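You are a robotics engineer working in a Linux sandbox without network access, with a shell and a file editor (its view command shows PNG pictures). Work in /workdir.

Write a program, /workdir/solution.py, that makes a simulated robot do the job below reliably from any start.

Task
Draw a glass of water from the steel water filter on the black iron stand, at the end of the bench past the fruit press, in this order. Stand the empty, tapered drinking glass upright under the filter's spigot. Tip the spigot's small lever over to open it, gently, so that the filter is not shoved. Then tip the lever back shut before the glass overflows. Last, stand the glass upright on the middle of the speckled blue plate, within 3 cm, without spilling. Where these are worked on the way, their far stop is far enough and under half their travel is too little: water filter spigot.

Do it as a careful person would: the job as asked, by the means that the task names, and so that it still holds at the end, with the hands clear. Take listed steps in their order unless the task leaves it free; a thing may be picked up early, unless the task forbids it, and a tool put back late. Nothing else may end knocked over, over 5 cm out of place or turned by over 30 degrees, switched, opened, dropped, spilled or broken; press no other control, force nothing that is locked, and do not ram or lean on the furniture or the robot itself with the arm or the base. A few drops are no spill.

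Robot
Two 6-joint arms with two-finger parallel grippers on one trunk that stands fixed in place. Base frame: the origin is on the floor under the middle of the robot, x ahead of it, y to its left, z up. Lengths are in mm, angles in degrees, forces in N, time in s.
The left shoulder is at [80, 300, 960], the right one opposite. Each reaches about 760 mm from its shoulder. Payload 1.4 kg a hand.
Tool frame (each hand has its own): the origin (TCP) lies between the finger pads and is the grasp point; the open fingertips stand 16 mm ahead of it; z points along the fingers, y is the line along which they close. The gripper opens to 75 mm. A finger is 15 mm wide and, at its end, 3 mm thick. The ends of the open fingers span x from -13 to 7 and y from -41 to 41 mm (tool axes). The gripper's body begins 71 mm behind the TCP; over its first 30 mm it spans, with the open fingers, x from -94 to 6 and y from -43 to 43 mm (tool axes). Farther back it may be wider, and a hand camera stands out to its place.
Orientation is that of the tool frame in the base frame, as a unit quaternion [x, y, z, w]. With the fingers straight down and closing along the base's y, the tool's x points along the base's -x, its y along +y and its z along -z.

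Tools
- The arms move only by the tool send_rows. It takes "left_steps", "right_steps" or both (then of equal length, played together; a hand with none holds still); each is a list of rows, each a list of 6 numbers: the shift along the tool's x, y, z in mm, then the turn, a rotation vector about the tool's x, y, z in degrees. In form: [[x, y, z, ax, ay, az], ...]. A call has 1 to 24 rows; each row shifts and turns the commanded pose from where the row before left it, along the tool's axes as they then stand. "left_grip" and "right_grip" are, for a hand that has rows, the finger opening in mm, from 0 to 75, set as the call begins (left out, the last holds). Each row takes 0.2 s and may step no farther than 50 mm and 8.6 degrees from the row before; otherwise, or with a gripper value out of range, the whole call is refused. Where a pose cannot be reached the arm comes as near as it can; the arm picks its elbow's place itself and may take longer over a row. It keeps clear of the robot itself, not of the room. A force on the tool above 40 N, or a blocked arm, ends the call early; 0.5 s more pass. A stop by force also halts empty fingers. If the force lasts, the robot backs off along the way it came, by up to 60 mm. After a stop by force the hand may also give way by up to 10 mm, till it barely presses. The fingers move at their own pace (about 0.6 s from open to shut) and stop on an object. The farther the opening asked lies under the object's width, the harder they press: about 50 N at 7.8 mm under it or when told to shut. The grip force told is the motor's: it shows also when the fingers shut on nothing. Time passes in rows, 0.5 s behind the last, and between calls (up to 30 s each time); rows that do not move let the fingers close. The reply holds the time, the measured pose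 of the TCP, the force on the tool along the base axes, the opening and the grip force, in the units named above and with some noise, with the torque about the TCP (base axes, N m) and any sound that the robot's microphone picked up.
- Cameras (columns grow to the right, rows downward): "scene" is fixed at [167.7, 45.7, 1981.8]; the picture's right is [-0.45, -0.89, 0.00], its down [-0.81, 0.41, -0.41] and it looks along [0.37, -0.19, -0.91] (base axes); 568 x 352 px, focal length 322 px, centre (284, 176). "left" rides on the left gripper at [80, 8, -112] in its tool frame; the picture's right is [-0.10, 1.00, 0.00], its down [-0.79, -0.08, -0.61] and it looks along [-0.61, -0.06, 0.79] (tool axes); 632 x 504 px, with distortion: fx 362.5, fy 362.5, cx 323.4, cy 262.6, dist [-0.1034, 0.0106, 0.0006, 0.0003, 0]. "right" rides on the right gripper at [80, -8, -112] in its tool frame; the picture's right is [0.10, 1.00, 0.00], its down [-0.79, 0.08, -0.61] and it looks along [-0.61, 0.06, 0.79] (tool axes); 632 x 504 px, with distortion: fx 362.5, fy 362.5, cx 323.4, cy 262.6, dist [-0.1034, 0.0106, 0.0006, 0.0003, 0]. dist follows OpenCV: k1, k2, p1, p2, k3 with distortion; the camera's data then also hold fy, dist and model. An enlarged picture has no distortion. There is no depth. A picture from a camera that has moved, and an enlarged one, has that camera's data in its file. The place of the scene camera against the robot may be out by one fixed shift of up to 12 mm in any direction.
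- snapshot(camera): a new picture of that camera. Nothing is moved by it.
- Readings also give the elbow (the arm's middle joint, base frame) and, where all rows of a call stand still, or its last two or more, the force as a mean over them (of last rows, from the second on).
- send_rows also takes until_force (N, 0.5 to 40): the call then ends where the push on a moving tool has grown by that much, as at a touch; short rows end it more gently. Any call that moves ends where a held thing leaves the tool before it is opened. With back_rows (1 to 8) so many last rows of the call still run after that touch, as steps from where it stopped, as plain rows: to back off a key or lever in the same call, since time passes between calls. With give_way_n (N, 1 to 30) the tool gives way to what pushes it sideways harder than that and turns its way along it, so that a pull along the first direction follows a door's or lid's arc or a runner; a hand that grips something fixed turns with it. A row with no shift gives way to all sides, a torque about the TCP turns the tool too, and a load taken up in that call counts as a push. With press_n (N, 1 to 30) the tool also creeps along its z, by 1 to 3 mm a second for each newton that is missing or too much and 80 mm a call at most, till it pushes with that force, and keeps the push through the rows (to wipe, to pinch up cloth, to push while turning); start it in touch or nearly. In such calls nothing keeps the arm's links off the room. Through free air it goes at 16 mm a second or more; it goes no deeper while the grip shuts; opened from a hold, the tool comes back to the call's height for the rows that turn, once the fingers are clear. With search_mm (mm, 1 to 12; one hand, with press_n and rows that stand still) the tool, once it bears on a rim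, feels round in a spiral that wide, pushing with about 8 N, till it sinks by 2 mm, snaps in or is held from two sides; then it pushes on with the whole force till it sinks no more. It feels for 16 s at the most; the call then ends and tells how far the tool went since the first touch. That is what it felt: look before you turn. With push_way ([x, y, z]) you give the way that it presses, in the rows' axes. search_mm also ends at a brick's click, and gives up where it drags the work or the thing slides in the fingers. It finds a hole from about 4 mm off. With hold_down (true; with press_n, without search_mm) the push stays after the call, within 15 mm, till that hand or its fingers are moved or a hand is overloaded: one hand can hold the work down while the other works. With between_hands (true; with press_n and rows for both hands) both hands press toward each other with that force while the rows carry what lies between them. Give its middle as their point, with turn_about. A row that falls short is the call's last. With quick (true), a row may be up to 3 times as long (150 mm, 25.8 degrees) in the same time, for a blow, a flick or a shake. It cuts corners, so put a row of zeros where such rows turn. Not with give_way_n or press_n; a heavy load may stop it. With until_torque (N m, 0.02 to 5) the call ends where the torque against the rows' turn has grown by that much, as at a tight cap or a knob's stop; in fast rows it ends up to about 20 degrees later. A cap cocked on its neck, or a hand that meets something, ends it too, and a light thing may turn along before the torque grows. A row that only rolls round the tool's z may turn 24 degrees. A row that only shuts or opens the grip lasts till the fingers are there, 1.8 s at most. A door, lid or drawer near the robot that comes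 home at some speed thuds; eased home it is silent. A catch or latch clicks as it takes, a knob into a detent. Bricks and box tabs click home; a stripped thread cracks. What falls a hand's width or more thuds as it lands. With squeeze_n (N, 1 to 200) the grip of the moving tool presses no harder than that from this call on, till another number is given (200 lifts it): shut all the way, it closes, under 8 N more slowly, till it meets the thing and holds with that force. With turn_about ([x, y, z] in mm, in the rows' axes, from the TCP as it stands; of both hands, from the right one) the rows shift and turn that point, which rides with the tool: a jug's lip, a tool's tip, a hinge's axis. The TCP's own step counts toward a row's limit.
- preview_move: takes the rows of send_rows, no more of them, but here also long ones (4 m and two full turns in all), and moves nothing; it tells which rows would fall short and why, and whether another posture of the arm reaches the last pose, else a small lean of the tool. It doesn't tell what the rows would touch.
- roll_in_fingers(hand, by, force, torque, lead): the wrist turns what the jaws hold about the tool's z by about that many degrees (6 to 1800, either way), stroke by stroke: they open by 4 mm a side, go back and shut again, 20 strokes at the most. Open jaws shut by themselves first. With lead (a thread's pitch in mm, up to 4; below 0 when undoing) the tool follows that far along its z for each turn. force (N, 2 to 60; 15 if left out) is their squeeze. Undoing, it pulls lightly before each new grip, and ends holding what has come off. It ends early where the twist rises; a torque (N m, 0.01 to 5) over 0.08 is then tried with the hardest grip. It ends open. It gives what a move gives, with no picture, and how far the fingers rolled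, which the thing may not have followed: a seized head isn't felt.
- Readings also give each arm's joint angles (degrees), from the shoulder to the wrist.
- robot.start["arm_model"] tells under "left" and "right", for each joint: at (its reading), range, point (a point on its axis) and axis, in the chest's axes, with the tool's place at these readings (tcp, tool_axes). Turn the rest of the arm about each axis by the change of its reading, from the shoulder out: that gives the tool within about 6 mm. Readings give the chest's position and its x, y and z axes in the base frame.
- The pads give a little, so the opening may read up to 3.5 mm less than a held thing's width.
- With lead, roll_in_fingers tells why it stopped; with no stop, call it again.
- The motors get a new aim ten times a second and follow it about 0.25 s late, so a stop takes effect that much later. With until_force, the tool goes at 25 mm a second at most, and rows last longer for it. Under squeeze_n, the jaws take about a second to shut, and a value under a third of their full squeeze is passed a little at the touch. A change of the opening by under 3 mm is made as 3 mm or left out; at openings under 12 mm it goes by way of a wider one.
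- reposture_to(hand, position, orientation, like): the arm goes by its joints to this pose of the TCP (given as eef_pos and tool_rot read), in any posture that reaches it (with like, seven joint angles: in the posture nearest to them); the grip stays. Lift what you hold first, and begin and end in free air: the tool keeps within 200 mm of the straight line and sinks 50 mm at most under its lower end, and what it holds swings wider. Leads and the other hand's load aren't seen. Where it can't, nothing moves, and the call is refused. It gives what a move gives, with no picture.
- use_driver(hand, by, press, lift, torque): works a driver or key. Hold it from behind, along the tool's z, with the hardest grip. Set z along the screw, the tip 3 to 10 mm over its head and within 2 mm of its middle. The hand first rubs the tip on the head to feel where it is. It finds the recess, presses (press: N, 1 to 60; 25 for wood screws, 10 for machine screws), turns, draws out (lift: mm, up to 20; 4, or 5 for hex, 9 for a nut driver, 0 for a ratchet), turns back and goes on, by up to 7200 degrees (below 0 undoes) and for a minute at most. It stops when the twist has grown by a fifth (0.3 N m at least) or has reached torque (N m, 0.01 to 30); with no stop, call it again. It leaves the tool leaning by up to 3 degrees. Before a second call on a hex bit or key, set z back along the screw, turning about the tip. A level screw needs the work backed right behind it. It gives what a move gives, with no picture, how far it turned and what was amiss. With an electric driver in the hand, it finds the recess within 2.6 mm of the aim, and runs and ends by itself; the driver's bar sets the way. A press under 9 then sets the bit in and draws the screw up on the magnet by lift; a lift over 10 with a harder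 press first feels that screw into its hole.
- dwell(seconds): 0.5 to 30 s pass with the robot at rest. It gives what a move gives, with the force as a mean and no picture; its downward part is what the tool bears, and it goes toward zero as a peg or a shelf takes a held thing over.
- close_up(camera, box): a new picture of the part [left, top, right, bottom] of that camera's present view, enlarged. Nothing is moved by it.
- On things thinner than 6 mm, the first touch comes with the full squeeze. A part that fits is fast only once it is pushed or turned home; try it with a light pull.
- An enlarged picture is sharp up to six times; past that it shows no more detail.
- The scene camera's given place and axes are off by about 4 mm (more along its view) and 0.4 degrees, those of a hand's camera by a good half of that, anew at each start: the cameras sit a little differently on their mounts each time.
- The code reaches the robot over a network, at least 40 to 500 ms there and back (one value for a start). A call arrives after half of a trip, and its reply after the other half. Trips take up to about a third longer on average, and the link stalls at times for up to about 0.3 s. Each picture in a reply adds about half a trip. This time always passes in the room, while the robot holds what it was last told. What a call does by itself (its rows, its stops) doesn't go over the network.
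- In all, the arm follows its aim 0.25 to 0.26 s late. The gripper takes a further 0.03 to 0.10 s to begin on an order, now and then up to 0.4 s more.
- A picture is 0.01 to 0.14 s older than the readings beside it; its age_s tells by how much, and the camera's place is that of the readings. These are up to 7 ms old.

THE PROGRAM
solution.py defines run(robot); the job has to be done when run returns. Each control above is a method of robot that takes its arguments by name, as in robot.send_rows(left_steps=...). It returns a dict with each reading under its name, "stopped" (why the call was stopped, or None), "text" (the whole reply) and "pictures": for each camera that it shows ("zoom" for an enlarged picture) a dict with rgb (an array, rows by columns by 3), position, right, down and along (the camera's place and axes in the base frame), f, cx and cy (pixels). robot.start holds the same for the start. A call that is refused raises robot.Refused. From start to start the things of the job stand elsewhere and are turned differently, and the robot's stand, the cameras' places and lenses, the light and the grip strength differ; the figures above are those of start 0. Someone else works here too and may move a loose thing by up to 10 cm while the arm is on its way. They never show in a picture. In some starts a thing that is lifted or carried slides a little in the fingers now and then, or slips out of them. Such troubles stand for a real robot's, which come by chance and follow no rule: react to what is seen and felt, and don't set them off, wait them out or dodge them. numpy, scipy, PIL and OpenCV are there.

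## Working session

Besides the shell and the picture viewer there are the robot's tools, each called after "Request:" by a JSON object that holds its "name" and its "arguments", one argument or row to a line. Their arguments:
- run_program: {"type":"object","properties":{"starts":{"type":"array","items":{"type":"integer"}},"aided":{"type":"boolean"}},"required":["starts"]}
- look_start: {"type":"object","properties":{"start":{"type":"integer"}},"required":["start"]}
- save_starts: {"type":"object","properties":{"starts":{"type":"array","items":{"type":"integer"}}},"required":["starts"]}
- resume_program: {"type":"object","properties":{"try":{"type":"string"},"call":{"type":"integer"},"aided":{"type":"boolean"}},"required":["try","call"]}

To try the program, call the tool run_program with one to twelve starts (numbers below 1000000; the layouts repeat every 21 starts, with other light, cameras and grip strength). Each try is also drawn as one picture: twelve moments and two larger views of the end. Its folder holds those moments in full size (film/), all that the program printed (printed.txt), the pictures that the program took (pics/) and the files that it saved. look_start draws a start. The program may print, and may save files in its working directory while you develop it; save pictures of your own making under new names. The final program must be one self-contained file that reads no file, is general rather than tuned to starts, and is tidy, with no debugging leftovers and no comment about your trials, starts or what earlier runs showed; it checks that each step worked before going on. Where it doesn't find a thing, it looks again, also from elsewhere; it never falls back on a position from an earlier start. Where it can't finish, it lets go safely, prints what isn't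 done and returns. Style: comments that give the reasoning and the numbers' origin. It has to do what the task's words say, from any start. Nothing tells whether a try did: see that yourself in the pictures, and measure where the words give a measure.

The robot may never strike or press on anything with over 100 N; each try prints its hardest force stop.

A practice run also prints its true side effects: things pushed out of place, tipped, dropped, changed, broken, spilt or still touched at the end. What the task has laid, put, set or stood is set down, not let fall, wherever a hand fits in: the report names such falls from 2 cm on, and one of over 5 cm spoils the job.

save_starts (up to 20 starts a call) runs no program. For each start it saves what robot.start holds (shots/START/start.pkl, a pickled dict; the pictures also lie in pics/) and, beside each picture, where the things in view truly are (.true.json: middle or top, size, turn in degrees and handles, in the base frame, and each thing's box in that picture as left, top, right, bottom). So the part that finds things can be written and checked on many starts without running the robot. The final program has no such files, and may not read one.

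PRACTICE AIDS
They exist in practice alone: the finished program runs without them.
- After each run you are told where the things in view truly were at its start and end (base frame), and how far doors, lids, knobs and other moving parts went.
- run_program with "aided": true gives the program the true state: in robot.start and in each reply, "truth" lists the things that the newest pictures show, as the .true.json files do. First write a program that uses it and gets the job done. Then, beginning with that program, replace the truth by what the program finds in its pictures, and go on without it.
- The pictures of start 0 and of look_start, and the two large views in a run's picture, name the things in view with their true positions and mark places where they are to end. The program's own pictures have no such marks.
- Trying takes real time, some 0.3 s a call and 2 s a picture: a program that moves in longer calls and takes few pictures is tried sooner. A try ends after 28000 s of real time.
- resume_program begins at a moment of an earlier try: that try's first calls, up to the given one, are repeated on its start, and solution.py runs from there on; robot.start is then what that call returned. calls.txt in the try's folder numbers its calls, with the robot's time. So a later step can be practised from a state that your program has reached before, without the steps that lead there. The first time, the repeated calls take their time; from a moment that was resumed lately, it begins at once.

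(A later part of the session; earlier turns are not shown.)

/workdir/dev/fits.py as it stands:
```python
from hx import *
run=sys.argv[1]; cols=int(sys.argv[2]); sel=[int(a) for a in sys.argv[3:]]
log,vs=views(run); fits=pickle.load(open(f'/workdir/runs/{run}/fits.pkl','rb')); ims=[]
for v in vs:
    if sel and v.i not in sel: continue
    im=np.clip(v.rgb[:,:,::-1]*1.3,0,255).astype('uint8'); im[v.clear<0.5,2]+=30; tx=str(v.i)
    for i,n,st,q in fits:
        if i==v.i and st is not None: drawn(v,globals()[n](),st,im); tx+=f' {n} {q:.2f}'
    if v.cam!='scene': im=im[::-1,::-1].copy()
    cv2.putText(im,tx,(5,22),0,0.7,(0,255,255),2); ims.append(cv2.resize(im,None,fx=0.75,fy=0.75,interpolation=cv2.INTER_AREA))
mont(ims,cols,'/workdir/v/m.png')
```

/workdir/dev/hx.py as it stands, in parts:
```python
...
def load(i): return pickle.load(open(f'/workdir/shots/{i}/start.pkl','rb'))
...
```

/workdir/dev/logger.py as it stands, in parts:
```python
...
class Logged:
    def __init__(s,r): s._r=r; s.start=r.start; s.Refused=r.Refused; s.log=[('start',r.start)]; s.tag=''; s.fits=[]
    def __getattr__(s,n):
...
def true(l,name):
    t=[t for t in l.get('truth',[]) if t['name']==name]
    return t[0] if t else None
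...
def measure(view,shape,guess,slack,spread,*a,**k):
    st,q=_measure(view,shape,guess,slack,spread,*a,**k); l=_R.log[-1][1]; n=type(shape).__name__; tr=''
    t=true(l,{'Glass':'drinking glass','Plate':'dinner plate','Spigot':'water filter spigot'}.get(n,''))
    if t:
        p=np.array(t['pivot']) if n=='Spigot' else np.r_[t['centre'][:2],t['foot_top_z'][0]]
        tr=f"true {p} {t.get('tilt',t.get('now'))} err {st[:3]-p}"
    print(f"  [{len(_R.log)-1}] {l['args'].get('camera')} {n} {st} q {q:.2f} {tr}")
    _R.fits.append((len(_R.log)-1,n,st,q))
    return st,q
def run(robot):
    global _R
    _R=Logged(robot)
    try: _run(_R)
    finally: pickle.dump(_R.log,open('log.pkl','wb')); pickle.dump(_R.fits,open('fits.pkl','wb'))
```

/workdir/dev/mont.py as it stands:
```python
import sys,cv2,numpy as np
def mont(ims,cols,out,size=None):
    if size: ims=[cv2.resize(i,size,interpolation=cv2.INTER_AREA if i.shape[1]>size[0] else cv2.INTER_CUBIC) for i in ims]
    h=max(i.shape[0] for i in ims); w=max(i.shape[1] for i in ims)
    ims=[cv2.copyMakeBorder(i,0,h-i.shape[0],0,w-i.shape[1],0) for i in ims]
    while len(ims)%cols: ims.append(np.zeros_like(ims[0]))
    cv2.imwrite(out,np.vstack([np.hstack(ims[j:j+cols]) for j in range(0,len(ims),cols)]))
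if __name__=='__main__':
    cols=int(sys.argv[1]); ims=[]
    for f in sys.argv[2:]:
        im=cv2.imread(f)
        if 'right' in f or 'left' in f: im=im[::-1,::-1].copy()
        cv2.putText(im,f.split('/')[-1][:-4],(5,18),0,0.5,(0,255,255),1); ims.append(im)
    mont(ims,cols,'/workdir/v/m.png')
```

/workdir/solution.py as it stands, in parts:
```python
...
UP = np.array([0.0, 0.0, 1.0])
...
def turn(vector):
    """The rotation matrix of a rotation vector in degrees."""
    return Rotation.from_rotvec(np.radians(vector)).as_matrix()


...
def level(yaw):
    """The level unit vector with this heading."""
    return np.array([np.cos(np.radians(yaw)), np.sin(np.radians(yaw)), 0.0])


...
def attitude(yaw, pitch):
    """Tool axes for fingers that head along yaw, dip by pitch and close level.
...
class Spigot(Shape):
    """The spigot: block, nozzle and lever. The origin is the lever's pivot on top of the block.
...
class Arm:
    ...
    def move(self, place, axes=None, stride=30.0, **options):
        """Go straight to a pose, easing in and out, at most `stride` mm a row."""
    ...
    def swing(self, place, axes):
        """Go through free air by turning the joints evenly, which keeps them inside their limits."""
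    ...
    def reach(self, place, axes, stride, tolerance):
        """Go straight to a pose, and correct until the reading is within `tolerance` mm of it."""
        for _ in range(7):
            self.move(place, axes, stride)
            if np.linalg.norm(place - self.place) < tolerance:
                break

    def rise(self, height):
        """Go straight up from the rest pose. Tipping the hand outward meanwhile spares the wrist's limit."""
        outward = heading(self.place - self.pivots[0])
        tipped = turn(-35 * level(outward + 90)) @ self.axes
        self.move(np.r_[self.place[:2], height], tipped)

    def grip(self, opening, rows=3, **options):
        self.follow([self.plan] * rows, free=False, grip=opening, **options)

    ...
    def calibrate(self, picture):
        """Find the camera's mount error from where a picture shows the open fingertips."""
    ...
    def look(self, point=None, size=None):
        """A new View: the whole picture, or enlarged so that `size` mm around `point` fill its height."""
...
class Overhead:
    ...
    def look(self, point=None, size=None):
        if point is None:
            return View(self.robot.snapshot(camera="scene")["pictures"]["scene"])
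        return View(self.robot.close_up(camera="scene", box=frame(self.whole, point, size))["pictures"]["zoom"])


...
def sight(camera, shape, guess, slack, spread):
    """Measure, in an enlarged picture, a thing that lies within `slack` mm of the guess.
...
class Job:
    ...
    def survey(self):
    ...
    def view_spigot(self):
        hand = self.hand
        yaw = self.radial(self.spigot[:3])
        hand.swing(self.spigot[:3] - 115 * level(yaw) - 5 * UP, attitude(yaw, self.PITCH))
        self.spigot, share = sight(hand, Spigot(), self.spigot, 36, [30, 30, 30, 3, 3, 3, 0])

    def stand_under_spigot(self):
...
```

Request:
{"name": "run_program", "arguments": {
  "starts": [0],
  "aided": true
}}

```text
start 0: the program ran to its end; ended at 95 s after 60 calls; force stops 0; side effects: none; picture: runs/014_start0/film.png
truly, at the start (base frame, mm): drinking glass middle [553.0, -144.0, 968.0], turned -28.0 degrees; spot under the filter spigot top [685.0, -450.0, 910.0], turned -90.0 degrees; dinner plate middle [520.0, 86.0, 921.0], turned 23.0 degrees; coffee bean jar middle [500.0, 341.0, 960.0], turned 90.0 degrees; mug middle [471.0, 531.0, 954.0], turned 180.0 degrees; mug middle [610.0, 460.0, 954.0], turned 90.0 degrees; fifth bench cabinet drawer middle [644.0, -230.0, 755.0], slid to 0.0 (shut 0.0, open 410.0); fourth bench cabinet top drawer middle [644.0, 510.0, 755.0], slid to 0.0 (shut 0.0, open 410.0); dent corn jar middle [500.0, 671.0, 960.0], turned 90.0 degrees; coffee mill crank middle [675.0, 150.0, 1073.0], turned to 0.0 degrees (shut 0.0, open 360.0)
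truly, at the end (base frame, mm): drinking glass middle [693.0, -451.0, 968.0], turned -57.0 degrees; spot under the filter spigot top [685.0, -450.0, 910.0], turned -90.0 degrees; water filter spigot middle [690.0, -449.0, 1116.0], turned to -0.0 degrees (shut 0.0, open 50.0); dinner plate middle [520.0, 86.0, 921.0], turned 23.0 degrees; water filter middle [805.0, -450.0, 1154.0], turned -90.0 degrees; top tank of the filter middle [830.0, -450.0, 1296.0], turned -90.0 degrees; coffee mill crank middle [675.0, 150.0, 1073.0], turned to 0.0 degrees (shut 0.0, open 360.0); coffee bean jar middle [500.0, 341.0, 960.0], turned 90.0 degrees; fruit press lever middle [801.0, -120.0, 1276.0], turned to 0.0 degrees (shut 0.0, open 75.0); fifth bench cabinet drawer middle [644.0, -230.0, 755.0], slid to 0.0 (shut 0.0, open 410.0)
truly, parts that move: fifth bench cabinet drawer slides from 0 (shut) to 410 (open) mm: 0 at the start, 0 to 0 on the way, 0 at the end; fourth bench cabinet top drawer slides from 0 (shut) to 410 (open) mm: 0 at the start, 0 to 0 on the way, 0 at the end; coffee mill crank turns from 0 (shut) to 360 (open) degrees: 0 at the start, 0 to 0 on the way, 0 at the end; water filter spigot turns from 0 (shut) to 50 (open) degrees: -0 at the start, -0 to 2.5 on the way, -0 at the end; baseboard heater thermostat dial turns from 0 (shut) to 240 (open) degrees: 0 at the start, 0 to 0 on the way, 0 at the end; fruit press lever turns from 0 (shut) to 75 (open) degrees: 0 at the start, 0 to 0 on the way, 0 at the end; grain mill crank turns from 0 (shut) to 360 (open) degrees: 0 at the start, 0 to 0 on the way, 0 at the end
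  [1] scene Spigot [ 703.2 -471.6 1086.3    0.     0.    -0.2  -25. ] q 0.88 true [ 695. -450. 1106.] -0.0 err [  8.2 -21.6 -19.7]
  [4] right Spigot [ 703.2 -456.7 1104.3    3.6   -0.1   -2.   -25. ] q 0.97 true [ 695. -450. 1106.] -0.0 err [ 8.2 -6.7 -1.7]
  [7] right Glass [ 551.9 -144.5  907.3    2.5    2.     0. ] q 0.93 true [ 553. -144.  910.] 0 err [-1.1 -0.5 -2.7]
  [9] right Glass [ 554.3 -140.3  905.7    3.6    1.6    0. ] q 0.88 true [ 553. -144.  910.] 0 err [ 1.3  3.7 -4.3]
  [11] right Glass [ 553.9 -139.1  906.3    3.7    1.6    0. ] q 0.84 true [ 553. -144.  910.] 0 err [ 0.9  4.9 -3.7]
  [13] right Glass [ 552.9 -139.3  907.     3.7    2.2    0. ] q 0.83 true [ 553. -144.  910.] 0 err [-0.1  4.7 -3. ]
  [18] right Glass [ 552.1 -135.5  928.7    5.9    1.9   -0. ] q 0.83 true [ 552. -144.  929.] 2 err [ 0.1  8.5 -0.3]
  [20] right Glass [ 552.2 -412.6  930.7    6.    -0.3    0. ] q 0.91 true [ 549. -419.  930.] 2 err [3.2 6.4 0.7]
  [22] right Glass [ 691.8 -443.7  929.6    6.    -0.9    0. ] q 0.95 true [ 687. -453.  929.] 2 err [4.8 9.3 0.6]
  [38] right Spigot [ 704.4 -453.1 1105.     3.2   -2.7   -0.5  -25. ] q 0.94 true [ 695. -450. 1106.] -0.0 err [ 9.4 -3.1 -1. ]
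  [40] right Spigot [ 704.  -452.7 1105.2    2.9   -3.    -0.5  -25. ] q 0.95 true [ 695. -450. 1106.] -0.0 err [ 9.  -2.7 -0.8]
over 76.1 [-9.6  0.5 20.4] F [-8.1  1.2 -0.7] w 37.8 0.0 (-0.0, [695.0, -450.0, 1106.0]) []
  [42] right Spigot [ 703.1 -451.8 1105.2    2.7   -3.2   -0.7  -25. ] q 0.96 true [ 695. -450. 1106.] -0.0 err [ 8.1 -1.8 -0.8]
at 78.2 [-7.7  1.2 12.6] F [-1.3  0.2  1.8] w 37.8 0.1 (-0.0, [695.0, -450.0, 1106.0]) []
straddled 79.9 [-6.3  2.9 11.7] F [ 0.4 -1.1  1.2] w 17.2 0.1 (-0.0, [695.0, -450.0, 1106.0]) []
pushed 82.6 [ 4.9 -7.1 15.1] F [-12.2   1.1  -1.8] w 17.2 1.2 (2.5, [695.0, -450.0, 1106.0]) []
pulled 89.1 [-7.4  2.2 11. ] F [10.2 -1.5  2.1] w 17.2 1.2 (-0.0, [695.0, -450.0, 1106.0]) []
open 91.2 [-12.1  -1.2   9.3] F [ 7.9 -0.4  0.4] w 38.2 0.2 (-0.0, [695.0, -450.0, 1106.0]) []
  [57] right Spigot [ 703.6 -449.5 1105.9    2.9   -3.    -0.5  -25.1] q 0.96 true [ 695. -449. 1106.] -0.0 err [ 8.6 -0.5 -0.1]
end 92.8 [-43.4  44.5  12.8] F [7.7 0.1 0.7] w 38.2 0.0 (-0.0, [695.0, -449.0, 1106.0]) []
```

```bash
cd /workdir; cat > dev/e10.py <<'E'
def run(robot):
    job=Job(robot); R,L=job.hand,job.watcher; R.calibrate(robot.start['pictures']['right'])
    job.survey(); R.rise(1090); job.stand_under_spigot()
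    S=job.spigot
    L.rise(1090); L.swing(np.array([S[0]-300,20,1090.]),attitude(-58,35)); L.move(np.array([S[0]-300,20,1030.]))
    def pose(S,x,h=20,p=3,yaw=0):
        T=turn(S[3:6]); return S[:3]+T@[x,0,h],T@attitude(yaw,p)
    R.move(*pose(S,-110),stride=25)
    R.grip(30)
    for x in (-65,-38):
        R.reach(*pose(S,x),8,3)
        S,q=sight(R,Spigot(),S,12,[10,10,10,2,2,2,0])
    def st(tag):
        l=R.reply; t=true(l,'water filter spigot')
        print(tag,R.time,turn(S[3:6]).T@(R.place-S[:3]),'F',R.force,'w',R.opening,l['right_grip_force'],t and (t['now'],t['pivot']),[x[:160] for x in l['text'].split('\n') if not x.startswith(('left_','right_','time','chest','right joints','left joints'))])
    R.reach(*pose(S,-12),5,2); st('at')
    robot.tag='lv'; L.look(S[:3]-UP*90,260)
    R.grip(0,squeeze_n=7,rows=1); st('pinch'); R.look(S[:3],70)
    for x in (-3,2,6,10,14):
        R.move(*pose(S,x),stride=5,free=False); st(f'push {x}')
        if true(R.reply,'water filter spigot')['now']>48: break
    t=R.time
    L.look(S[:3]-UP*90,260); robot.dwell(seconds=2); L.look(S[:3]-UP*90,260)
    for x in (-12,-17,-22,-27):
        R.move(*pose(S,x),stride=8,free=False); st(f'pull {x}')
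        if true(R.reply,'water filter spigot')['now']<1: break
    L.look(S[:3]-UP*90,260); R.grip(30); st('open'); R.move(*pose(S,-60)); sight(R,Spigot(),S,12,[10,10,10,2,2,2,20]); L.look(S[:3]-UP*90,260); L.look(); job.overhead.look(S[:3]-UP*100,300); st('end')
E
cat src/[1-9]*.py dev/e10.py dev/logger.py > solution.py; sed -i 's/^    print(f"  \[{len/    if 1: _R.lines.append(f"  [{len/; s/s.fits=\[\]/s.fits=[]; s.lines=[]/; s/finally: pickle.dump(_R.log/finally: open("fits.txt","w").write("\\n".join(_R.lines)+"\\n"); pickle.dump(_R.log/' dev/logger.py; cat src/[1-9]*.py dev/e10.py dev/logger.py > solution.py; python -m py_compile solution.py
```

```text
(no output)
```

Request:
{"name": "run_program", "arguments": {
  "starts": [0,1,3,21],
  "aided": true
}}

```text
start 0: the program crashed; ended at 88 s after 51 calls; force stops 0; side effects: filter tap is still touched; picture: runs/015_start0/film.png
truly, at the start (base frame, mm): drinking glass middle [553.0, -144.0, 968.0], turned -28.0 degrees; spot under the filter spigot top [685.0, -450.0, 910.0], turned -90.0 degrees; dinner plate middle [520.0, 86.0, 921.0], turned 23.0 degrees; coffee bean jar middle [500.0, 341.0, 960.0], turned 90.0 degrees; mug middle [471.0, 531.0, 954.0], turned 180.0 degrees; mug middle [610.0, 460.0, 954.0], turned 90.0 degrees; fifth bench cabinet drawer middle [644.0, -230.0, 755.0], slid to 0.0 (shut 0.0, open 410.0); fourth bench cabinet top drawer middle [644.0, 510.0, 755.0], slid to 0.0 (shut 0.0, open 410.0); dent corn jar middle [500.0, 671.0, 960.0], turned 90.0 degrees; coffee mill crank middle [675.0, 150.0, 1073.0], turned to 0.0 degrees (shut 0.0, open 360.0)
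truly, at the end (base frame, mm): drinking glass middle [692.0, -451.0, 968.0], turned -57.0 degrees; spot under the filter spigot top [685.0, -450.0, 910.0], turned -90.0 degrees; water filter spigot middle [694.0, -449.0, 1117.0], turned to 26.4 degrees (shut 0.0, open 50.0); dinner plate middle [520.0, 86.0, 921.0], turned 23.0 degrees; water filter middle [804.0, -450.0, 1154.0], turned -90.0 degrees; top tank of the filter middle [829.0, -450.0, 1296.0], turned -90.0 degrees; coffee mill crank middle [675.0, 150.0, 1073.0], turned to 0.0 degrees (shut 0.0, open 360.0); coffee bean jar middle [500.0, 341.0, 960.0], turned 90.0 degrees; fruit press lever middle [801.0, -120.0, 1276.0], turned to 0.0 degrees (shut 0.0, open 75.0); fifth bench cabinet drawer middle [644.0, -230.0, 755.0], slid to 0.0 (shut 0.0, open 410.0)
truly, parts that move: fifth bench cabinet drawer slides from 0 (shut) to 410 (open) mm: 0 at the start, 0 to 0 on the way, 0 at the end; fourth bench cabinet top drawer slides from 0 (shut) to 410 (open) mm: 0 at the start, 0 to 0 on the way, 0 at the end; coffee mill crank turns from 0 (shut) to 360 (open) degrees: 0 at the start, 0 to 0 on the way, 0 at the end; water filter spigot turns from 0 (shut) to 50 (open) degrees: -0 at the start, -0 to 48.7 on the way, 26.4 at the end; baseboard heater thermostat dial turns from 0 (shut) to 240 (open) degrees: 0 at the start, 0 to 0 on the way, 0 at the end; fruit press lever turns from 0 (shut) to 75 (open) degrees: 0 at the start, 0 to 0 on the way, 0 at the end; grain mill crank turns from 0 (shut) to 360 (open) degrees: 0 at the start, 0 to 0 on the way, 0 at the end
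at 76.5 [-12.8  -0.1  21.5] F [-5.6  1.4 -0.3] w 30.0 0.0 (-0.0, [695.0, -450.0, 1106.0]) []
pinch 79.2 [-12.3   0.2  20.6] F [-5.7  1.4  1. ] w 12.1 18.6 None []
push -3 81.0 [-8.1  0.4 20.8] F [-10.9   1.8   0.4] w 12.1 18.4 (9.4, [695.0, -450.0, 1106.0]) []
push 2 82.1 [-0.4  0.3 21.2] F [-13.    3.3   0.7] w 12.1 18.6 (32.2, [695.0, -450.0, 1106.0]) []
push 6 83.2 [ 4.8  0.6 19.4] F [-6.8  1.3  0.3] w 12.1 18.3 (48.7, [695.0, -450.0, 1106.0]) ['heard: click']
pull -12 88.0 [-6.3 -1.8 21.9] F [10.  -2.2  1.8] w 11.7 18.0 None []
Traceback (most recent call last):
  File "solution.py", line 752, in run
    try: _run(_R)
         ~~~~^^^^
  File "solution.py", line 724, in run
    if true(R.reply,'water filter spigot')['now']<1: break
       ~~~~~~~~~~~~~~~~~~~~~~~~~~~~~~~~~~~^^^^^^^
TypeError: 'NoneType' object is not subscriptable

start 1: the program ran to its end; ended at 87 s after 59 calls; force stops 0; side effects: none; picture: runs/015_start1/film.png
truly, at the start (base frame, mm): drinking glass middle [536.0, -243.0, 968.0], turned 88.0 degrees; spot under the filter spigot top [685.0, -450.0, 910.0], turned -90.0 degrees; water filter spigot middle [690.0, -450.0, 1116.0], turned to -0.0 degrees (shut 0.0, open 50.0); dinner plate middle [501.0, -8.0, 921.0], turned 172.0 degrees; mug middle [471.0, 360.0, 954.0], turned 180.0 degrees; coffee bean jar middle [500.0, 170.0, 960.0], turned 90.0 degrees; dent corn jar middle [500.0, 500.0, 960.0], turned 90.0 degrees; fifth bench cabinet drawer middle [644.0, -230.0, 755.0], slid to 0.0 (shut 0.0, open 410.0); fourth bench cabinet top drawer middle [644.0, 510.0, 755.0], slid to 0.0 (shut 0.0, open 410.0)
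truly, at the end (base frame, mm): drinking glass middle [693.0, -454.0, 968.0], turned 66.0 degrees; spot under the filter spigot top [685.0, -450.0, 910.0], turned -90.0 degrees; water filter spigot middle [690.0, -450.0, 1116.0], turned to 0.0 degrees (shut 0.0, open 50.0); dinner plate middle [501.0, -8.0, 921.0], turned 172.0 degrees; water filter middle [805.0, -450.0, 1154.0], turned -90.0 degrees; coffee bean jar middle [500.0, 170.0, 960.0], turned 90.0 degrees; top tank of the filter middle [828.0, -449.0, 1296.0], turned -89.0 degrees; fruit press lever middle [801.0, -120.0, 1276.0], turned to 0.0 degrees (shut 0.0, open 75.0); fifth bench cabinet drawer middle [644.0, -230.0, 755.0], slid to 0.0 (shut 0.0, open 410.0)
truly, parts that move: water filter spigot turns from 0 (shut) to 50 (open) degrees: -0 at the start, -0 to 2.7 on the way, 0 at the end; fifth bench cabinet drawer slides from 0 (shut) to 410 (open) mm: 0 at the start, 0 to 0 on the way, 0 at the end; fourth bench cabinet top drawer slides from 0 (shut) to 410 (open) mm: 0 at the start, 0 to 0 on the way, 0 at the end; fruit press lever turns from 0 (shut) to 75 (open) degrees: 0 at the start, 0 to 0 on the way, 0 at the end; coffee mill crank turns from 0 (shut) to 360 (open) degrees: 0 at the start, 0 to 0 on the way, 0 at the end
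at 68.8 [-12.1   0.7  20.3] F [-7.3  1.1 -1.3] w 29.9 0.0 (-0.0, [695.0, -450.0, 1106.0]) []
pinch 70.9 [-12.2  -0.1  20.5] F [-4.2  1.5  0.3] w 11.9 4.9 (0.0, [695.0, -450.0, 1106.0]) []
push -3 72.3 [-7.1 -0.2 19.9] F [-15.2   4.2  -0.2] w 11.9 5.2 (1.8, [695.0, -450.0, 1106.0]) []
push 2 73.8 [-0.8 -0.4 20.2] F [-9.6  2.4 -0.9] w 10.6 16.7 (0.8, [695.0, -450.0, 1106.0]) []
push 6 74.8 [ 0.4 -0.7 20.2] F [-9.9  2.2 -0.1] w 10.6 17.5 (2.3, [696.0, -450.0, 1106.0]) []
push 10 75.8 [ 3.8 -1.4 19.7] F [-15.7   2.6  -0.3] w 10.6 16.6 (2.7, [699.0, -451.0, 1106.0]) []
push 14 76.8 [ 8.7 -2.7 19.4] F [-17.6   4.3   0.2] w 10.6 17.2 (2.7, [703.0, -453.0, 1106.0]) []
pull -12 81.5 [-4.  -3.7 21.9] F [11.2 -1.6  1. ] w 10.6 17.6 (-0.0, [695.0, -450.0, 1106.0]) []
open 84.3 [-3.1 -2.7 21.1] F [-0.3 -0.1  0.6] w 29.5 0.1 (0.0, [695.0, -450.0, 1106.0]) []
end 85.6 [-57.7  -2.5  15. ] F [ 6.4 -2.2  1.7] w 29.5 0.0 (0.0, [695.0, -450.0, 1106.0]) []

start 3: the program crashed; ended at 85 s after 55 calls; force stops 0; side effects: filter tap is still touched; picture: runs/015_start3/film.png
truly, at the start (base frame, mm): drinking glass middle [449.0, -472.0, 968.0], turned -60.0 degrees; spot under the filter spigot top [685.0, -500.0, 910.0], turned -90.0 degrees; dinner plate middle [513.0, -56.0, 921.0], turned -169.0 degrees; mug middle [471.0, 337.0, 954.0], turned 180.0 degrees; coffee bean jar middle [500.0, 147.0, 960.0], turned 90.0 degrees; dent corn jar middle [500.0, 477.0, 960.0], turned 90.0 degrees; mug middle [610.0, 266.0, 954.0], turned 90.0 degrees; baseboard heater thermostat dial middle [30.0, -647.0, 1215.0], turned to 0.0 degrees (shut 0.0, open 240.0); hanging scale pan middle [-200.0, -443.0, 1014.0], slid to 0.0 (shut 0.0, open 50.0); fourth bench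 cabinet top drawer middle [644.0, 460.0, 755.0], slid to 0.0 (shut 0.0, open 410.0)
truly, at the end (base frame, mm): drinking glass middle [687.0, -504.0, 968.0], turned -46.0 degrees; spot under the filter spigot top [685.0, -500.0, 910.0], turned -90.0 degrees; water filter spigot middle [699.0, -501.0, 1116.0], turned to -0.0 degrees (shut 0.0, open 50.0); dinner plate middle [513.0, -56.0, 921.0], turned -169.0 degrees; water filter middle [814.0, -501.0, 1154.0], turned -90.0 degrees; coffee bean jar middle [500.0, 147.0, 960.0], turned 90.0 degrees; top tank of the filter middle [836.0, -501.0, 1296.0], turned -90.0 degrees; coffee mill crank middle [675.0, 100.0, 1073.0], turned to 0.0 degrees (shut 0.0, open 360.0); mug middle [610.0, 266.0, 954.0], turned 90.0 degrees; mug middle [471.0, 337.0, 954.0], turned 180.0 degrees; fruit press lever middle [801.0, -170.0, 1276.0], turned to 0.0 degrees (shut 0.0, open 75.0); fifth bench cabinet drawer middle [644.0, -280.0, 755.0], slid to 0.0 (shut 0.0, open 410.0)
truly, parts that move: baseboard heater thermostat dial turns from 0 (shut) to 240 (open) degrees: 0 at the start, 0 to 0 on the way, 0 at the end; hanging scale pan slides from 0 (shut) to 50 (open) mm: 0 at the start, 0 to 0 on the way, 0 at the end; fourth bench cabinet top drawer slides from 0 (shut) to 410 (open) mm: 0 at the start, 0 to 0 on the way, 0 at the end; water filter spigot turns from 0 (shut) to 50 (open) degrees: -0 at the start, -0 to 11 on the way, -0 at the end; fifth bench cabinet drawer slides from 0 (shut) to 410 (open) mm: 0 at the start, 0 to 0 on the way, 0 at the end; fruit press lever turns from 0 (shut) to 75 (open) degrees: 0 at the start, 0 to 0 on the way, 0 at the end; coffee mill crank turns from 0 (shut) to 360 (open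) degrees: 0 at the start, 0 to 0 on the way, 0 at the end
at 72.1 [-11.8  -0.6  20.4] F [-6.5  2.7 -2. ] w 29.9 0.0 (-0.0, [695.0, -500.0, 1106.0]) []
pinch 74.3 [-11.5  -0.2  19.7] F [ 0.  -0.6  1.7] w 11.9 20.4 None []
push -3 75.7 [-9.3 -0.7 19.8] F [-15.5   5.1   0. ] w 11.9 20.6 (2.5, [695.0, -500.0, 1106.0]) []
push 2 76.7 [-5.5 -1.7 20.2] F [-17.6   3.3   0.8] w 11.9 20.2 (4.5, [698.0, -502.0, 1106.0]) []
push 6 77.7 [-1.9 -3.  20.3] F [-15.2   3.2  -0.8] w 11.9 20.4 (6.7, [701.0, -503.0, 1106.0]) []
push 10 78.7 [ 3.7 -3.8 20.6] F [-14.   2.   0.] w 11.9 21.1 (8.3, [706.0, -504.0, 1106.0]) []
push 14 79.9 [ 6.3 -4.4 20.7] F [-20.6   5.7   0.4] w 11.9 21.1 (11.0, [708.0, -504.0, 1106.0]) []
pull -12 84.7 [-5.1 -4.2 20.4] F [12.7 -3.8  2.5] w 11.9 5.2 None []
Traceback (most recent call last):
  File "solution.py", line 752, in run
    try: _run(_R)
         ~~~~^^^^
  File "solution.py", line 724, in run
    if true(R.reply,'water filter spigot')['now']<1: break
       ~~~~~~~~~~~~~~~~~~~~~~~~~~~~~~~~~~~^^^^^^^
TypeError: 'NoneType' object is not subscriptable

start 21: the program crashed; ended at 90 s after 52 calls; force stops 0; side effects: filter tap is still touched; filter tap does not stay where it was left; picture: runs/015_start21/film.png
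truly, at the start (base frame, mm): drinking glass middle [553.0, -144.0, 968.0], turned -28.0 degrees; spot under the filter spigot top [685.0, -450.0, 910.0], turned -90.0 degrees; dinner plate middle [520.0, 86.0, 921.0], turned 23.0 degrees; coffee bean jar middle [500.0, 341.0, 960.0], turned 90.0 degrees; mug middle [471.0, 531.0, 954.0], turned 180.0 degrees; mug middle [610.0, 460.0, 954.0], turned 90.0 degrees; fifth bench cabinet drawer middle [644.0, -230.0, 755.0], slid to 0.0 (shut 0.0, open 410.0); fourth bench cabinet top drawer middle [644.0, 510.0, 755.0], slid to 0.0 (shut 0.0, open 410.0); dent corn jar middle [500.0, 671.0, 960.0], turned 90.0 degrees; coffee mill crank middle [675.0, 150.0, 1073.0], turned to 0.0 degrees (shut 0.0, open 360.0)
truly, at the end (base frame, mm): drinking glass middle [688.0, -448.0, 968.0], turned -58.0 degrees; spot under the filter spigot top [685.0, -450.0, 910.0], turned -90.0 degrees; water filter spigot middle [694.0, -450.0, 1117.0], turned to 18.4 degrees (shut 0.0, open 50.0); dinner plate middle [520.0, 86.0, 921.0], turned 23.0 degrees; water filter middle [805.0, -450.0, 1154.0], turned -90.0 degrees; top tank of the filter middle [830.0, -450.0, 1296.0], turned -90.0 degrees; coffee mill crank middle [675.0, 150.0, 1073.0], turned to 0.0 degrees (shut 0.0, open 360.0); coffee bean jar middle [500.0, 341.0, 960.0], turned 90.0 degrees; fruit press lever middle [801.0, -120.0, 1276.0], turned to 0.0 degrees (shut 0.0, open 75.0); fifth bench cabinet drawer middle [644.0, -230.0, 755.0], slid to 0.0 (shut 0.0, open 410.0)
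truly, parts that move: fifth bench cabinet drawer slides from 0 (shut) to 410 (open) mm: 0 at the start, 0 to 0 on the way, 0 at the end; fourth bench cabinet top drawer slides from 0 (shut) to 410 (open) mm: 0 at the start, 0 to 0 on the way, 0 at the end; coffee mill crank turns from 0 (shut) to 360 (open) degrees: 0 at the start, 0 to 0 on the way, 0 at the end; water filter spigot turns from 0 (shut) to 50 (open) degrees: -0 at the start, -0 to 49.8 on the way, 18.4 at the end; fruit press lever turns from 0 (shut) to 75 (open) degrees: 0 at the start, 0 to 0 on the way, 0 at the end; grain mill crank turns from 0 (shut) to 360 (open) degrees: 0 at the start, 0 to 0 on the way, 0 at the end
at 77.8 [-11.9  -0.1  20.6] F [-6.8  1.6 -1.4] w 30.0 0.1 (-0.0, [695.0, -450.0, 1106.0]) []
pinch 80.2 [-11.1  -0.2  21.1] F [-3.2  0.7 -0.3] w 11.7 20.7 None []
push -3 82.4 [-8.2  0.3 21.4] F [-10.6   1.2   0. ] w 12.0 5.4 (6.3, [695.0, -450.0, 1106.0]) []
push 2 83.5 [-0.9  0.3 21.7] F [-6.4  1.8  0.1] w 12.0 5.2 (26.9, [695.0, -450.0, 1106.0]) []
push 6 84.6 [ 5.9 -0.1 19.2] F [-8.2  1.8  0.1] w 12.0 5.2 (49.8, [695.0, -450.0, 1106.0]) ['heard: click']
pull -12 89.6 [-7.5 -2.6 21.9] F [12.9 -4.   2.4] w 12.0 6.5 None []
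Traceback (most recent call last):
  File "solution.py", line 752, in run
    try: _run(_R)
         ~~~~^^^^
  File "solution.py", line 724, in run
    if true(R.reply,'water filter spigot')['now']<1: break
       ~~~~~~~~~~~~~~~~~~~~~~~~~~~~~~~~~~~^^^^^^^
TypeError: 'NoneType' object is not subscriptable
```

```bash
cd /workdir; cat > dev/e11.py <<'E'
def run(robot):
    job=Job(robot); R,L=job.hand,job.watcher; R.calibrate(robot.start['pictures']['right'])
    job.survey(); R.rise(1090); job.view_spigot()
    S=job.spigot
    L.rise(1090); L.swing(np.array([S[0]-300,20,1090.]),attitude(-58,35)); L.move(np.array([S[0]-300,20,1030.]))
    def pose(S,x,h=17,p=3,yaw=0):
        T=turn(S[3:6]); return S[:3]+T@[x,0,h],T@attitude(yaw,p)
    def st(tag):
        l=R.reply; t=true(l,'water filter spigot')
        print(tag,R.time,turn(S[3:6]).T@(R.place-S[:3]),'F',R.force[:2],'w',R.opening,l['right_grip_force'],t and (t['now'],t['pivot'][:2]),[x[:60] for x in l['text'].split('\n') if not x.startswith(('left_','right_','time','chest','right joints','left joints'))])
        return t['now'] if t else -9
    R.grip(3)
    for x in (-75,-48):
        R.reach(*pose(S,x),8,3)
        S,q=sight(R,Spigot(),S,12,[10,10,10,2,2,2,0])
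    L.look(S[:3]-UP*90,260)
    for x in (-41,-35): R.move(*pose(S,x))
    st('near')
    for x in range(-28,-2,4):
        R.move(*pose(S,x),free=False)
        if st(f'push {x}')>48: break
    R.move(*pose(S,-60,h=22),free=False,grip=56)
    def side(S,back,h,yaw=-52,roll=20):
        T=turn(S[3:6]); A=attitude(yaw,-2)@turn([0,0,roll])
        return S[:3]+T@([-3,-2,h]-back*level(yaw)),T@A
    print(side(S,0,8)[1][:,1]*10)
    R.reach(*side(S,45,18),12,3); S[6]=25
    S,q=sight(R,Spigot(),S,12,[10,10,10,2,2,2,0])
    R.reach(*side(S,0,16),8,3); R.reach(*side(S,0,8),4,2); st('at'); robot.tag='lv'; R.look(S[:3],90);L.look(S[:3]-UP*90,260)
    for w in (38,33,28,23):
        R.grip(w,rows=1,squeeze_n=200); st('close')
    R.look(S[:3],90); L.look(S[:3]-UP*90,260); R.grip(50); R.move(*side(S,50,22)); st('end'); R.look(S[:3],90)
E
cat src/[1-9]*.py dev/e11.py dev/logger.py > solution.py; python -m py_compile solution.py; cd dev; python -c "
from hx import *
print((attitude(-52,-2)@turn([0,0,20]))[:,1])"
```

```text
[0.7 0.6 0.3]
```

```bash
cd /workdir; sed -i 's/\[-3,-2,h\]/[-5,2.3,h]/; s/grip=56/grip=47/; s/R.grip(50)/R.grip(47)/; /print(side/d' dev/e11.py; cat src/[1-9]*.py dev/e11.py dev/logger.py > solution.py
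```

```text
(no output)
```

Request:
{"name": "run_program", "arguments": {
  "starts": [1,3,5],
  "aided": true
}}

```text
start 1: the program ran to its end; ended at 58 s after 44 calls; force stops 0; side effects: none; picture: runs/016_start1/film.png
truly, at the start (base frame, mm): drinking glass middle [536.0, -243.0, 968.0], turned 88.0 degrees; spot under the filter spigot top [685.0, -450.0, 910.0], turned -90.0 degrees; water filter spigot middle [690.0, -450.0, 1116.0], turned to -0.0 degrees (shut 0.0, open 50.0); dinner plate middle [501.0, -8.0, 921.0], turned 172.0 degrees; mug middle [471.0, 360.0, 954.0], turned 180.0 degrees; coffee bean jar middle [500.0, 170.0, 960.0], turned 90.0 degrees; dent corn jar middle [500.0, 500.0, 960.0], turned 90.0 degrees; fifth bench cabinet drawer middle [644.0, -230.0, 755.0], slid to 0.0 (shut 0.0, open 410.0); fourth bench cabinet top drawer middle [644.0, 510.0, 755.0], slid to 0.0 (shut 0.0, open 410.0)
truly, at the end (base frame, mm): drinking glass middle [536.0, -243.0, 968.0], turned 88.0 degrees; water filter spigot middle [710.0, -453.0, 1116.0], turned to 0.1 degrees (shut 0.0, open 50.0); dinner plate middle [501.0, -8.0, 921.0], turned 172.0 degrees; water filter middle [825.0, -451.0, 1154.0], turned -89.0 degrees; coffee bean jar middle [500.0, 170.0, 960.0], turned 90.0 degrees; top tank of the filter middle [845.0, -451.0, 1296.0], turned -89.0 degrees; fruit press lever middle [801.0, -120.0, 1276.0], turned to 0.0 degrees (shut 0.0, open 75.0); mug middle [471.0, 360.0, 954.0], turned 180.0 degrees; fifth bench cabinet drawer middle [644.0, -230.0, 755.0], slid to 0.0 (shut 0.0, open 410.0)
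truly, parts that move: water filter spigot turns from 0 (shut) to 50 (open) degrees: -0 at the start, -0 to 3.5 on the way, 0.1 at the end; fifth bench cabinet drawer slides from 0 (shut) to 410 (open) mm: 0 at the start, 0 to 0 on the way, 0 at the end; fourth bench cabinet top drawer slides from 0 (shut) to 410 (open) mm: 0 at the start, 0 to 0 on the way, 0 at the end; fruit press lever turns from 0 (shut) to 75 (open) degrees: 0 at the start, 0 to 0 on the way, 0 at the end
near 26.8 [-34.7  -0.8  17.1] F [-7.3  2. ] w 2.9 0.0 (-0.0, [695.0, -450.0]) []
push -28 27.8 [-31.2   0.3  17.7] F [-10.4   2.6] w 2.9 0.2 (0.8, [695.0, -450.0]) []
push -24 28.8 [-30.1   0.1  17.7] F [-16.4   4.2] w 2.9 0.7 (2.5, [695.0, -450.0]) []
push -20 29.8 [-27.3  -0.3  18.3] F [-12.6   2.3] w 2.9 0.6 (3.2, [698.0, -451.0]) []
push -16 30.8 [-23.1  -1.6  18.6] F [-11.4   2.6] w 2.9 0.6 (3.5, [702.0, -452.0]) []
push -12 31.8 [-19.2  -2.5  18.9] F [-13.7   1.6] w 2.9 0.5 (3.5, [705.0, -453.0]) []
push -8 32.9 [-14.6  -3.9  19.3] F [-11.7   2.1] w 2.9 0.3 (3.4, [710.0, -454.0]) []
push -4 33.9 [-10.9  -4.4  19.4] F [-13.7   2.2] w 2.9 0.0 (3.4, [714.0, -455.0]) []
at 50.1 [-5.2  0.9  6.8] F [1.9 0.1] w 46.9 0.0 (0.4, [714.0, -453.0]) []
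close 51.5 [-6.8 -1.3  5.8] F [1.2 0.1] w 37.8 0.1 (0.3, [714.0, -453.0]) []
close 52.5 [-7.4 -2.4  4.8] F [1.6 0.5] w 33.0 0.1 (0.3, [714.0, -453.0]) []
close 53.7 [-7.7 -3.4  3.6] F [3.8 0. ] w 27.9 0.5 (0.3, [715.0, -453.0]) []
close 54.5 [-8.4 -4.1  3.3] F [ 0.8 -0.4] w 25.3 11.2 (0.1, [715.0, -453.0]) []
end 57.4 [-34.   43.2  18.5] F [7.9 0.4] w 47.3 0.1 (0.1, [715.0, -453.0]) []

start 3: the program crashed; ended at 50 s after 33 calls; force stops 0; side effects: spilled 420 ml or g; something was spilt; picture: runs/016_start3/film.png
truly, at the start (base frame, mm): drinking glass middle [449.0, -472.0, 968.0], turned -60.0 degrees; spot under the filter spigot top [685.0, -500.0, 910.0], turned -90.0 degrees; dinner plate middle [513.0, -56.0, 921.0], turned -169.0 degrees; mug middle [471.0, 337.0, 954.0], turned 180.0 degrees; coffee bean jar middle [500.0, 147.0, 960.0], turned 90.0 degrees; dent corn jar middle [500.0, 477.0, 960.0], turned 90.0 degrees; mug middle [610.0, 266.0, 954.0], turned 90.0 degrees; baseboard heater thermostat dial middle [30.0, -647.0, 1215.0], turned to 0.0 degrees (shut 0.0, open 240.0); hanging scale pan middle [-200.0, -443.0, 1014.0], slid to 0.0 (shut 0.0, open 50.0); fourth bench cabinet top drawer middle [644.0, 460.0, 755.0], slid to 0.0 (shut 0.0, open 410.0)
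truly, at the end (base frame, mm): drinking glass middle [449.0, -472.0, 968.0], turned -60.0 degrees; spot under the filter spigot top [685.0, -500.0, 910.0], turned -90.0 degrees; water filter spigot middle [696.0, -502.0, 1116.0], turned to 0.0 degrees (shut 0.0, open 50.0); dinner plate middle [513.0, -56.0, 921.0], turned -169.0 degrees; water filter middle [811.0, -501.0, 1154.0], turned -90.0 degrees; coffee bean jar middle [500.0, 147.0, 960.0], turned 90.0 degrees; top tank of the filter middle [835.0, -501.0, 1296.0], turned -90.0 degrees; coffee mill crank middle [675.0, 100.0, 1073.0], turned to 0.0 degrees (shut 0.0, open 360.0); mug middle [610.0, 266.0, 954.0], turned 90.0 degrees; mug middle [471.0, 337.0, 954.0], turned 180.0 degrees; fruit press lever middle [801.0, -170.0, 1276.0], turned to 0.0 degrees (shut 0.0, open 75.0); fifth bench cabinet drawer middle [644.0, -280.0, 755.0], slid to 0.0 (shut 0.0, open 410.0)
truly, parts that move: baseboard heater thermostat dial turns from 0 (shut) to 240 (open) degrees: 0 at the start, 0 to 0 on the way, 0 at the end; hanging scale pan slides from 0 (shut) to 50 (open) mm: 0 at the start, 0 to 0 on the way, 0 at the end; fourth bench cabinet top drawer slides from 0 (shut) to 410 (open) mm: 0 at the start, 0 to 0 on the way, 0 at the end; water filter spigot turns from 0 (shut) to 50 (open) degrees: -0 at the start, -0 to 50 on the way, 0 at the end; fifth bench cabinet drawer slides from 0 (shut) to 410 (open) mm: 0 at the start, 0 to 0 on the way, 0 at the end; fruit press lever turns from 0 (shut) to 75 (open) degrees: 0 at the start, 0 to 0 on the way, 0 at the end; coffee mill crank turns from 0 (shut) to 360 (open) degrees: 0 at the start, 0 to 0 on the way, 0 at the end
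near 28.9 [-35.    0.1  16. ] F [-7.4  2.9] w 4.3 0.1 None []
push -28 30.0 [-30.   -0.5  15.2] F [-10.    3.7] w 4.3 0.0 None []
push -24 31.0 [-28.4  -0.3  16. ] F [-15.1   5.5] w 4.3 0.5 None []
push -20 32.0 [-22.5  -0.8  18.4] F [-1.7  0.1] w 4.3 0.2 None []
push -16 33.0 [-17.3   0.8  15.1] F [-5.7  1.8] w 4.3 0.0 None ['heard: click']
push -12 34.0 [-16.8   0.7  15.3] F [-12.4   3.9] w 4.3 0.1 None []
push -8 35.1 [-14.4  -0.   15.6] F [-12.1   2.6] w 4.1 0.1 None []
push -4 36.1 [-11.8  -1.3  16.4] F [-15.5   3.3] w 4.3 0.4 None []
at 47.0 [-5.   2.9  6.5] F [-2.1 -0.2] w 47.0 0.0 (50.0, [700.0, -502.0]) []
close 48.4 [-5.8  2.   6. ] F [2.7 0.1] w 39.1 6.4 None []
Traceback (most recent call last):
  File "solution.py", line 756, in run
    try: _run(_R)
         ~~~~^^^^
  File "solution.py", line 728, in run
    R.grip(w,rows=1,squeeze_n=200); st('close')
    ~~~~~~^^^^^^^^^^^^^^^^^^^^^^^^
  File "solution.py", line 483, in grip
    self.follow([self.plan] * rows, free=False, grip=opening, **options)
    ~~~~~~~~~~~^^^^^^^^^^^^^^^^^^^^^^^^^^^^^^^^^^^^^^^^^^^^^^^^^^^^^^^^^
  File "solution.py", line 443, in follow
    raise Stopped(stopped)
<run_path>.Stopped: stopped in row 1 (right hand): the held thing left the tool; the commanded pose is now the measured one

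start 5: the program ran to its end; ended at 60 s after 46 calls; force stops 0; side effects: glass is still touched; picture: runs/016_start5/film.png
truly, at the start (base frame, mm): drinking glass middle [559.0, -404.0, 968.0], turned 20.0 degrees; spot under the filter spigot top [685.0, -450.0, 910.0], turned -90.0 degrees; water filter spigot middle [690.0, -450.0, 1116.0], turned to -0.0 degrees (shut 0.0, open 50.0); dinner plate middle [608.0, 39.0, 921.0], turned -74.0 degrees; coffee bean jar middle [529.0, 230.0, 960.0], turned 90.0 degrees; mug middle [500.0, 420.0, 954.0], turned 180.0 degrees; fifth bench cabinet drawer middle [644.0, -230.0, 755.0], slid to 0.0 (shut 0.0, open 410.0); fourth bench cabinet top drawer middle [644.0, 510.0, 755.0], slid to 0.0 (shut 0.0, open 410.0); coffee mill crank middle [675.0, 150.0, 1073.0], turned to 0.0 degrees (shut 0.0, open 360.0)
truly, at the end (base frame, mm): drinking glass middle [567.0, -368.0, 968.0], turned -13.0 degrees; spot under the filter spigot top [685.0, -450.0, 910.0], turned -90.0 degrees; water filter spigot middle [690.0, -488.0, 1116.0], turned to -0.0 degrees (shut 0.0, open 50.0); dinner plate middle [608.0, 39.0, 921.0], turned -74.0 degrees; water filter middle [802.0, -466.0, 1154.0], turned -79.0 degrees; coffee bean jar middle [529.0, 230.0, 960.0], turned 90.0 degrees; top tank of the filter middle [827.0, -461.0, 1296.0], turned -79.0 degrees; coffee mill crank middle [675.0, 150.0, 1073.0], turned to 0.0 degrees (shut 0.0, open 360.0); fifth bench cabinet drawer middle [644.0, -230.0, 755.0], slid to 0.0 (shut 0.0, open 410.0); fruit press lever middle [801.0, -120.0, 1276.0], turned to 0.0 degrees (shut 0.0, open 75.0); mug middle [500.0, 420.0, 954.0], turned 180.0 degrees
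truly, parts that move: water filter spigot turns from 0 (shut) to 50 (open) degrees: -0 at the start, -0 to -0 on the way, -0 at the end; fifth bench cabinet drawer slides from 0 (shut) to 410 (open) mm: 0 at the start, 0 to 0 on the way, 0 at the end; fourth bench cabinet top drawer slides from 0 (shut) to 410 (open) mm: 0 at the start, 0 to 0 on the way, 0 at the end; coffee mill crank turns from 0 (shut) to 360 (open) degrees: 0 at the start, 0 to 0 on the way, 0 at the end; fruit press lever turns from 0 (shut) to 75 (open) degrees: 0 at the start, 0 to 0 on the way, 0 at the end
near 26.9 [-34.8   0.9  17.2] F [-5.3  0.9] w 4.0 0.2 (-0.0, [695.0, -450.0]) []
push -28 28.1 [-27.9  -0.1  18. ] F [-6.4  1.9] w 4.0 0.1 (-0.0, [695.0, -450.0]) []
push -24 29.1 [-24.5   0.1  17.8] F [-4.5  1. ] w 4.0 0.1 (-0.0, [695.0, -450.0]) []
push -20 30.2 [-20.    0.   17.6] F [-9.8  2.2] w 4.0 0.1 (-0.0, [695.0, -450.0]) []
push -16 31.3 [-15.6  -0.3  18.4] F [-5.8  1.4] w 4.0 0.0 (-0.0, [695.0, -450.0]) []
push -12 32.3 [-12.6  -0.5  17.8] F [-2.  -0.7] w 4.0 0.1 (-0.0, [695.0, -450.0]) []
push -8 33.4 [-12.   -0.2  17.2] F [-11.4   1.8] w 4.0 0.4 (-0.0, [695.0, -450.0]) []
push -4 34.5 [-8.8 -1.  17.5] F [-11.6   1.5] w 4.0 0.0 (-0.0, [698.0, -451.0]) []
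at 52.1 [-6.3  2.6  9.3] F [-3.1  5.8] w 47.2 2.0 (-0.0, [699.0, -456.0]) []
close 53.6 [-15.2 -19.1   5.6] F [3. 2.] w 38.5 1.5 (-0.0, [694.0, -485.0]) []
close 54.5 [-15.  -18.6   4.9] F [-0.4  2.3] w 33.5 0.4 (-0.0, [694.0, -485.0]) []
close 55.6 [-14.4 -17.7   4.7] F [0.7 2.8] w 27.7 0.9 (-0.0, [694.0, -486.0]) []
close 56.6 [-15.3 -17.5   3.7] F [-3.4  3. ] w 22.7 0.5 (-0.0, [694.0, -486.0]) []
end 59.8 [-48.1  11.7  -1. ] F [ 9.6 -0.2] w 46.8 0.1 (-0.0, [694.0, -487.0]) []
```

```bash
cd /workdir; cat runs/016_start5/fits.txt; cd dev; python fits.py 016_start5 4 $(python -c "
import pickle; print(*[f[0] for f in pickle.load(open('/workdir/runs/016_start5/fits.pkl','rb'))][1:5])")
```

```text
  [1] scene Spigot [ 690.6 -462.7 1089.3    0.     0.    -0.5  -25. ] q 0.98 true [ 695. -450. 1106.] -0.0 err [ -4.4 -12.7 -16.7]
  [4] right Spigot [ 667.7 -438.9 1095.     0.     0.5   -0.7  -25. ] q 0.42 true [ 695. -450. 1106.] -0.0 err [-27.3  11.1 -11. ]
  [11] right Spigot [ 658.7 -449.7 1106.1   -1.1    0.9   -0.6  -25. ] q 0.27 true [ 695. -450. 1106.] -0.0 err [-36.3   0.3   0.1]
  [13] right Spigot [ 663.3 -454.8 1111.6   -2.    -1.9   -1.8  -25. ] q 0.31 true [ 695. -450. 1106.] -0.0 err [-31.7  -4.8   5.6]
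  [26] right Spigot [ 679.6 -450.9 1099.3   -2.1   -2.2   -1.2   25. ] q 0.17 true [ 698. -451. 1106.] -0.0 err [-18.4   0.1  -6.7]
```

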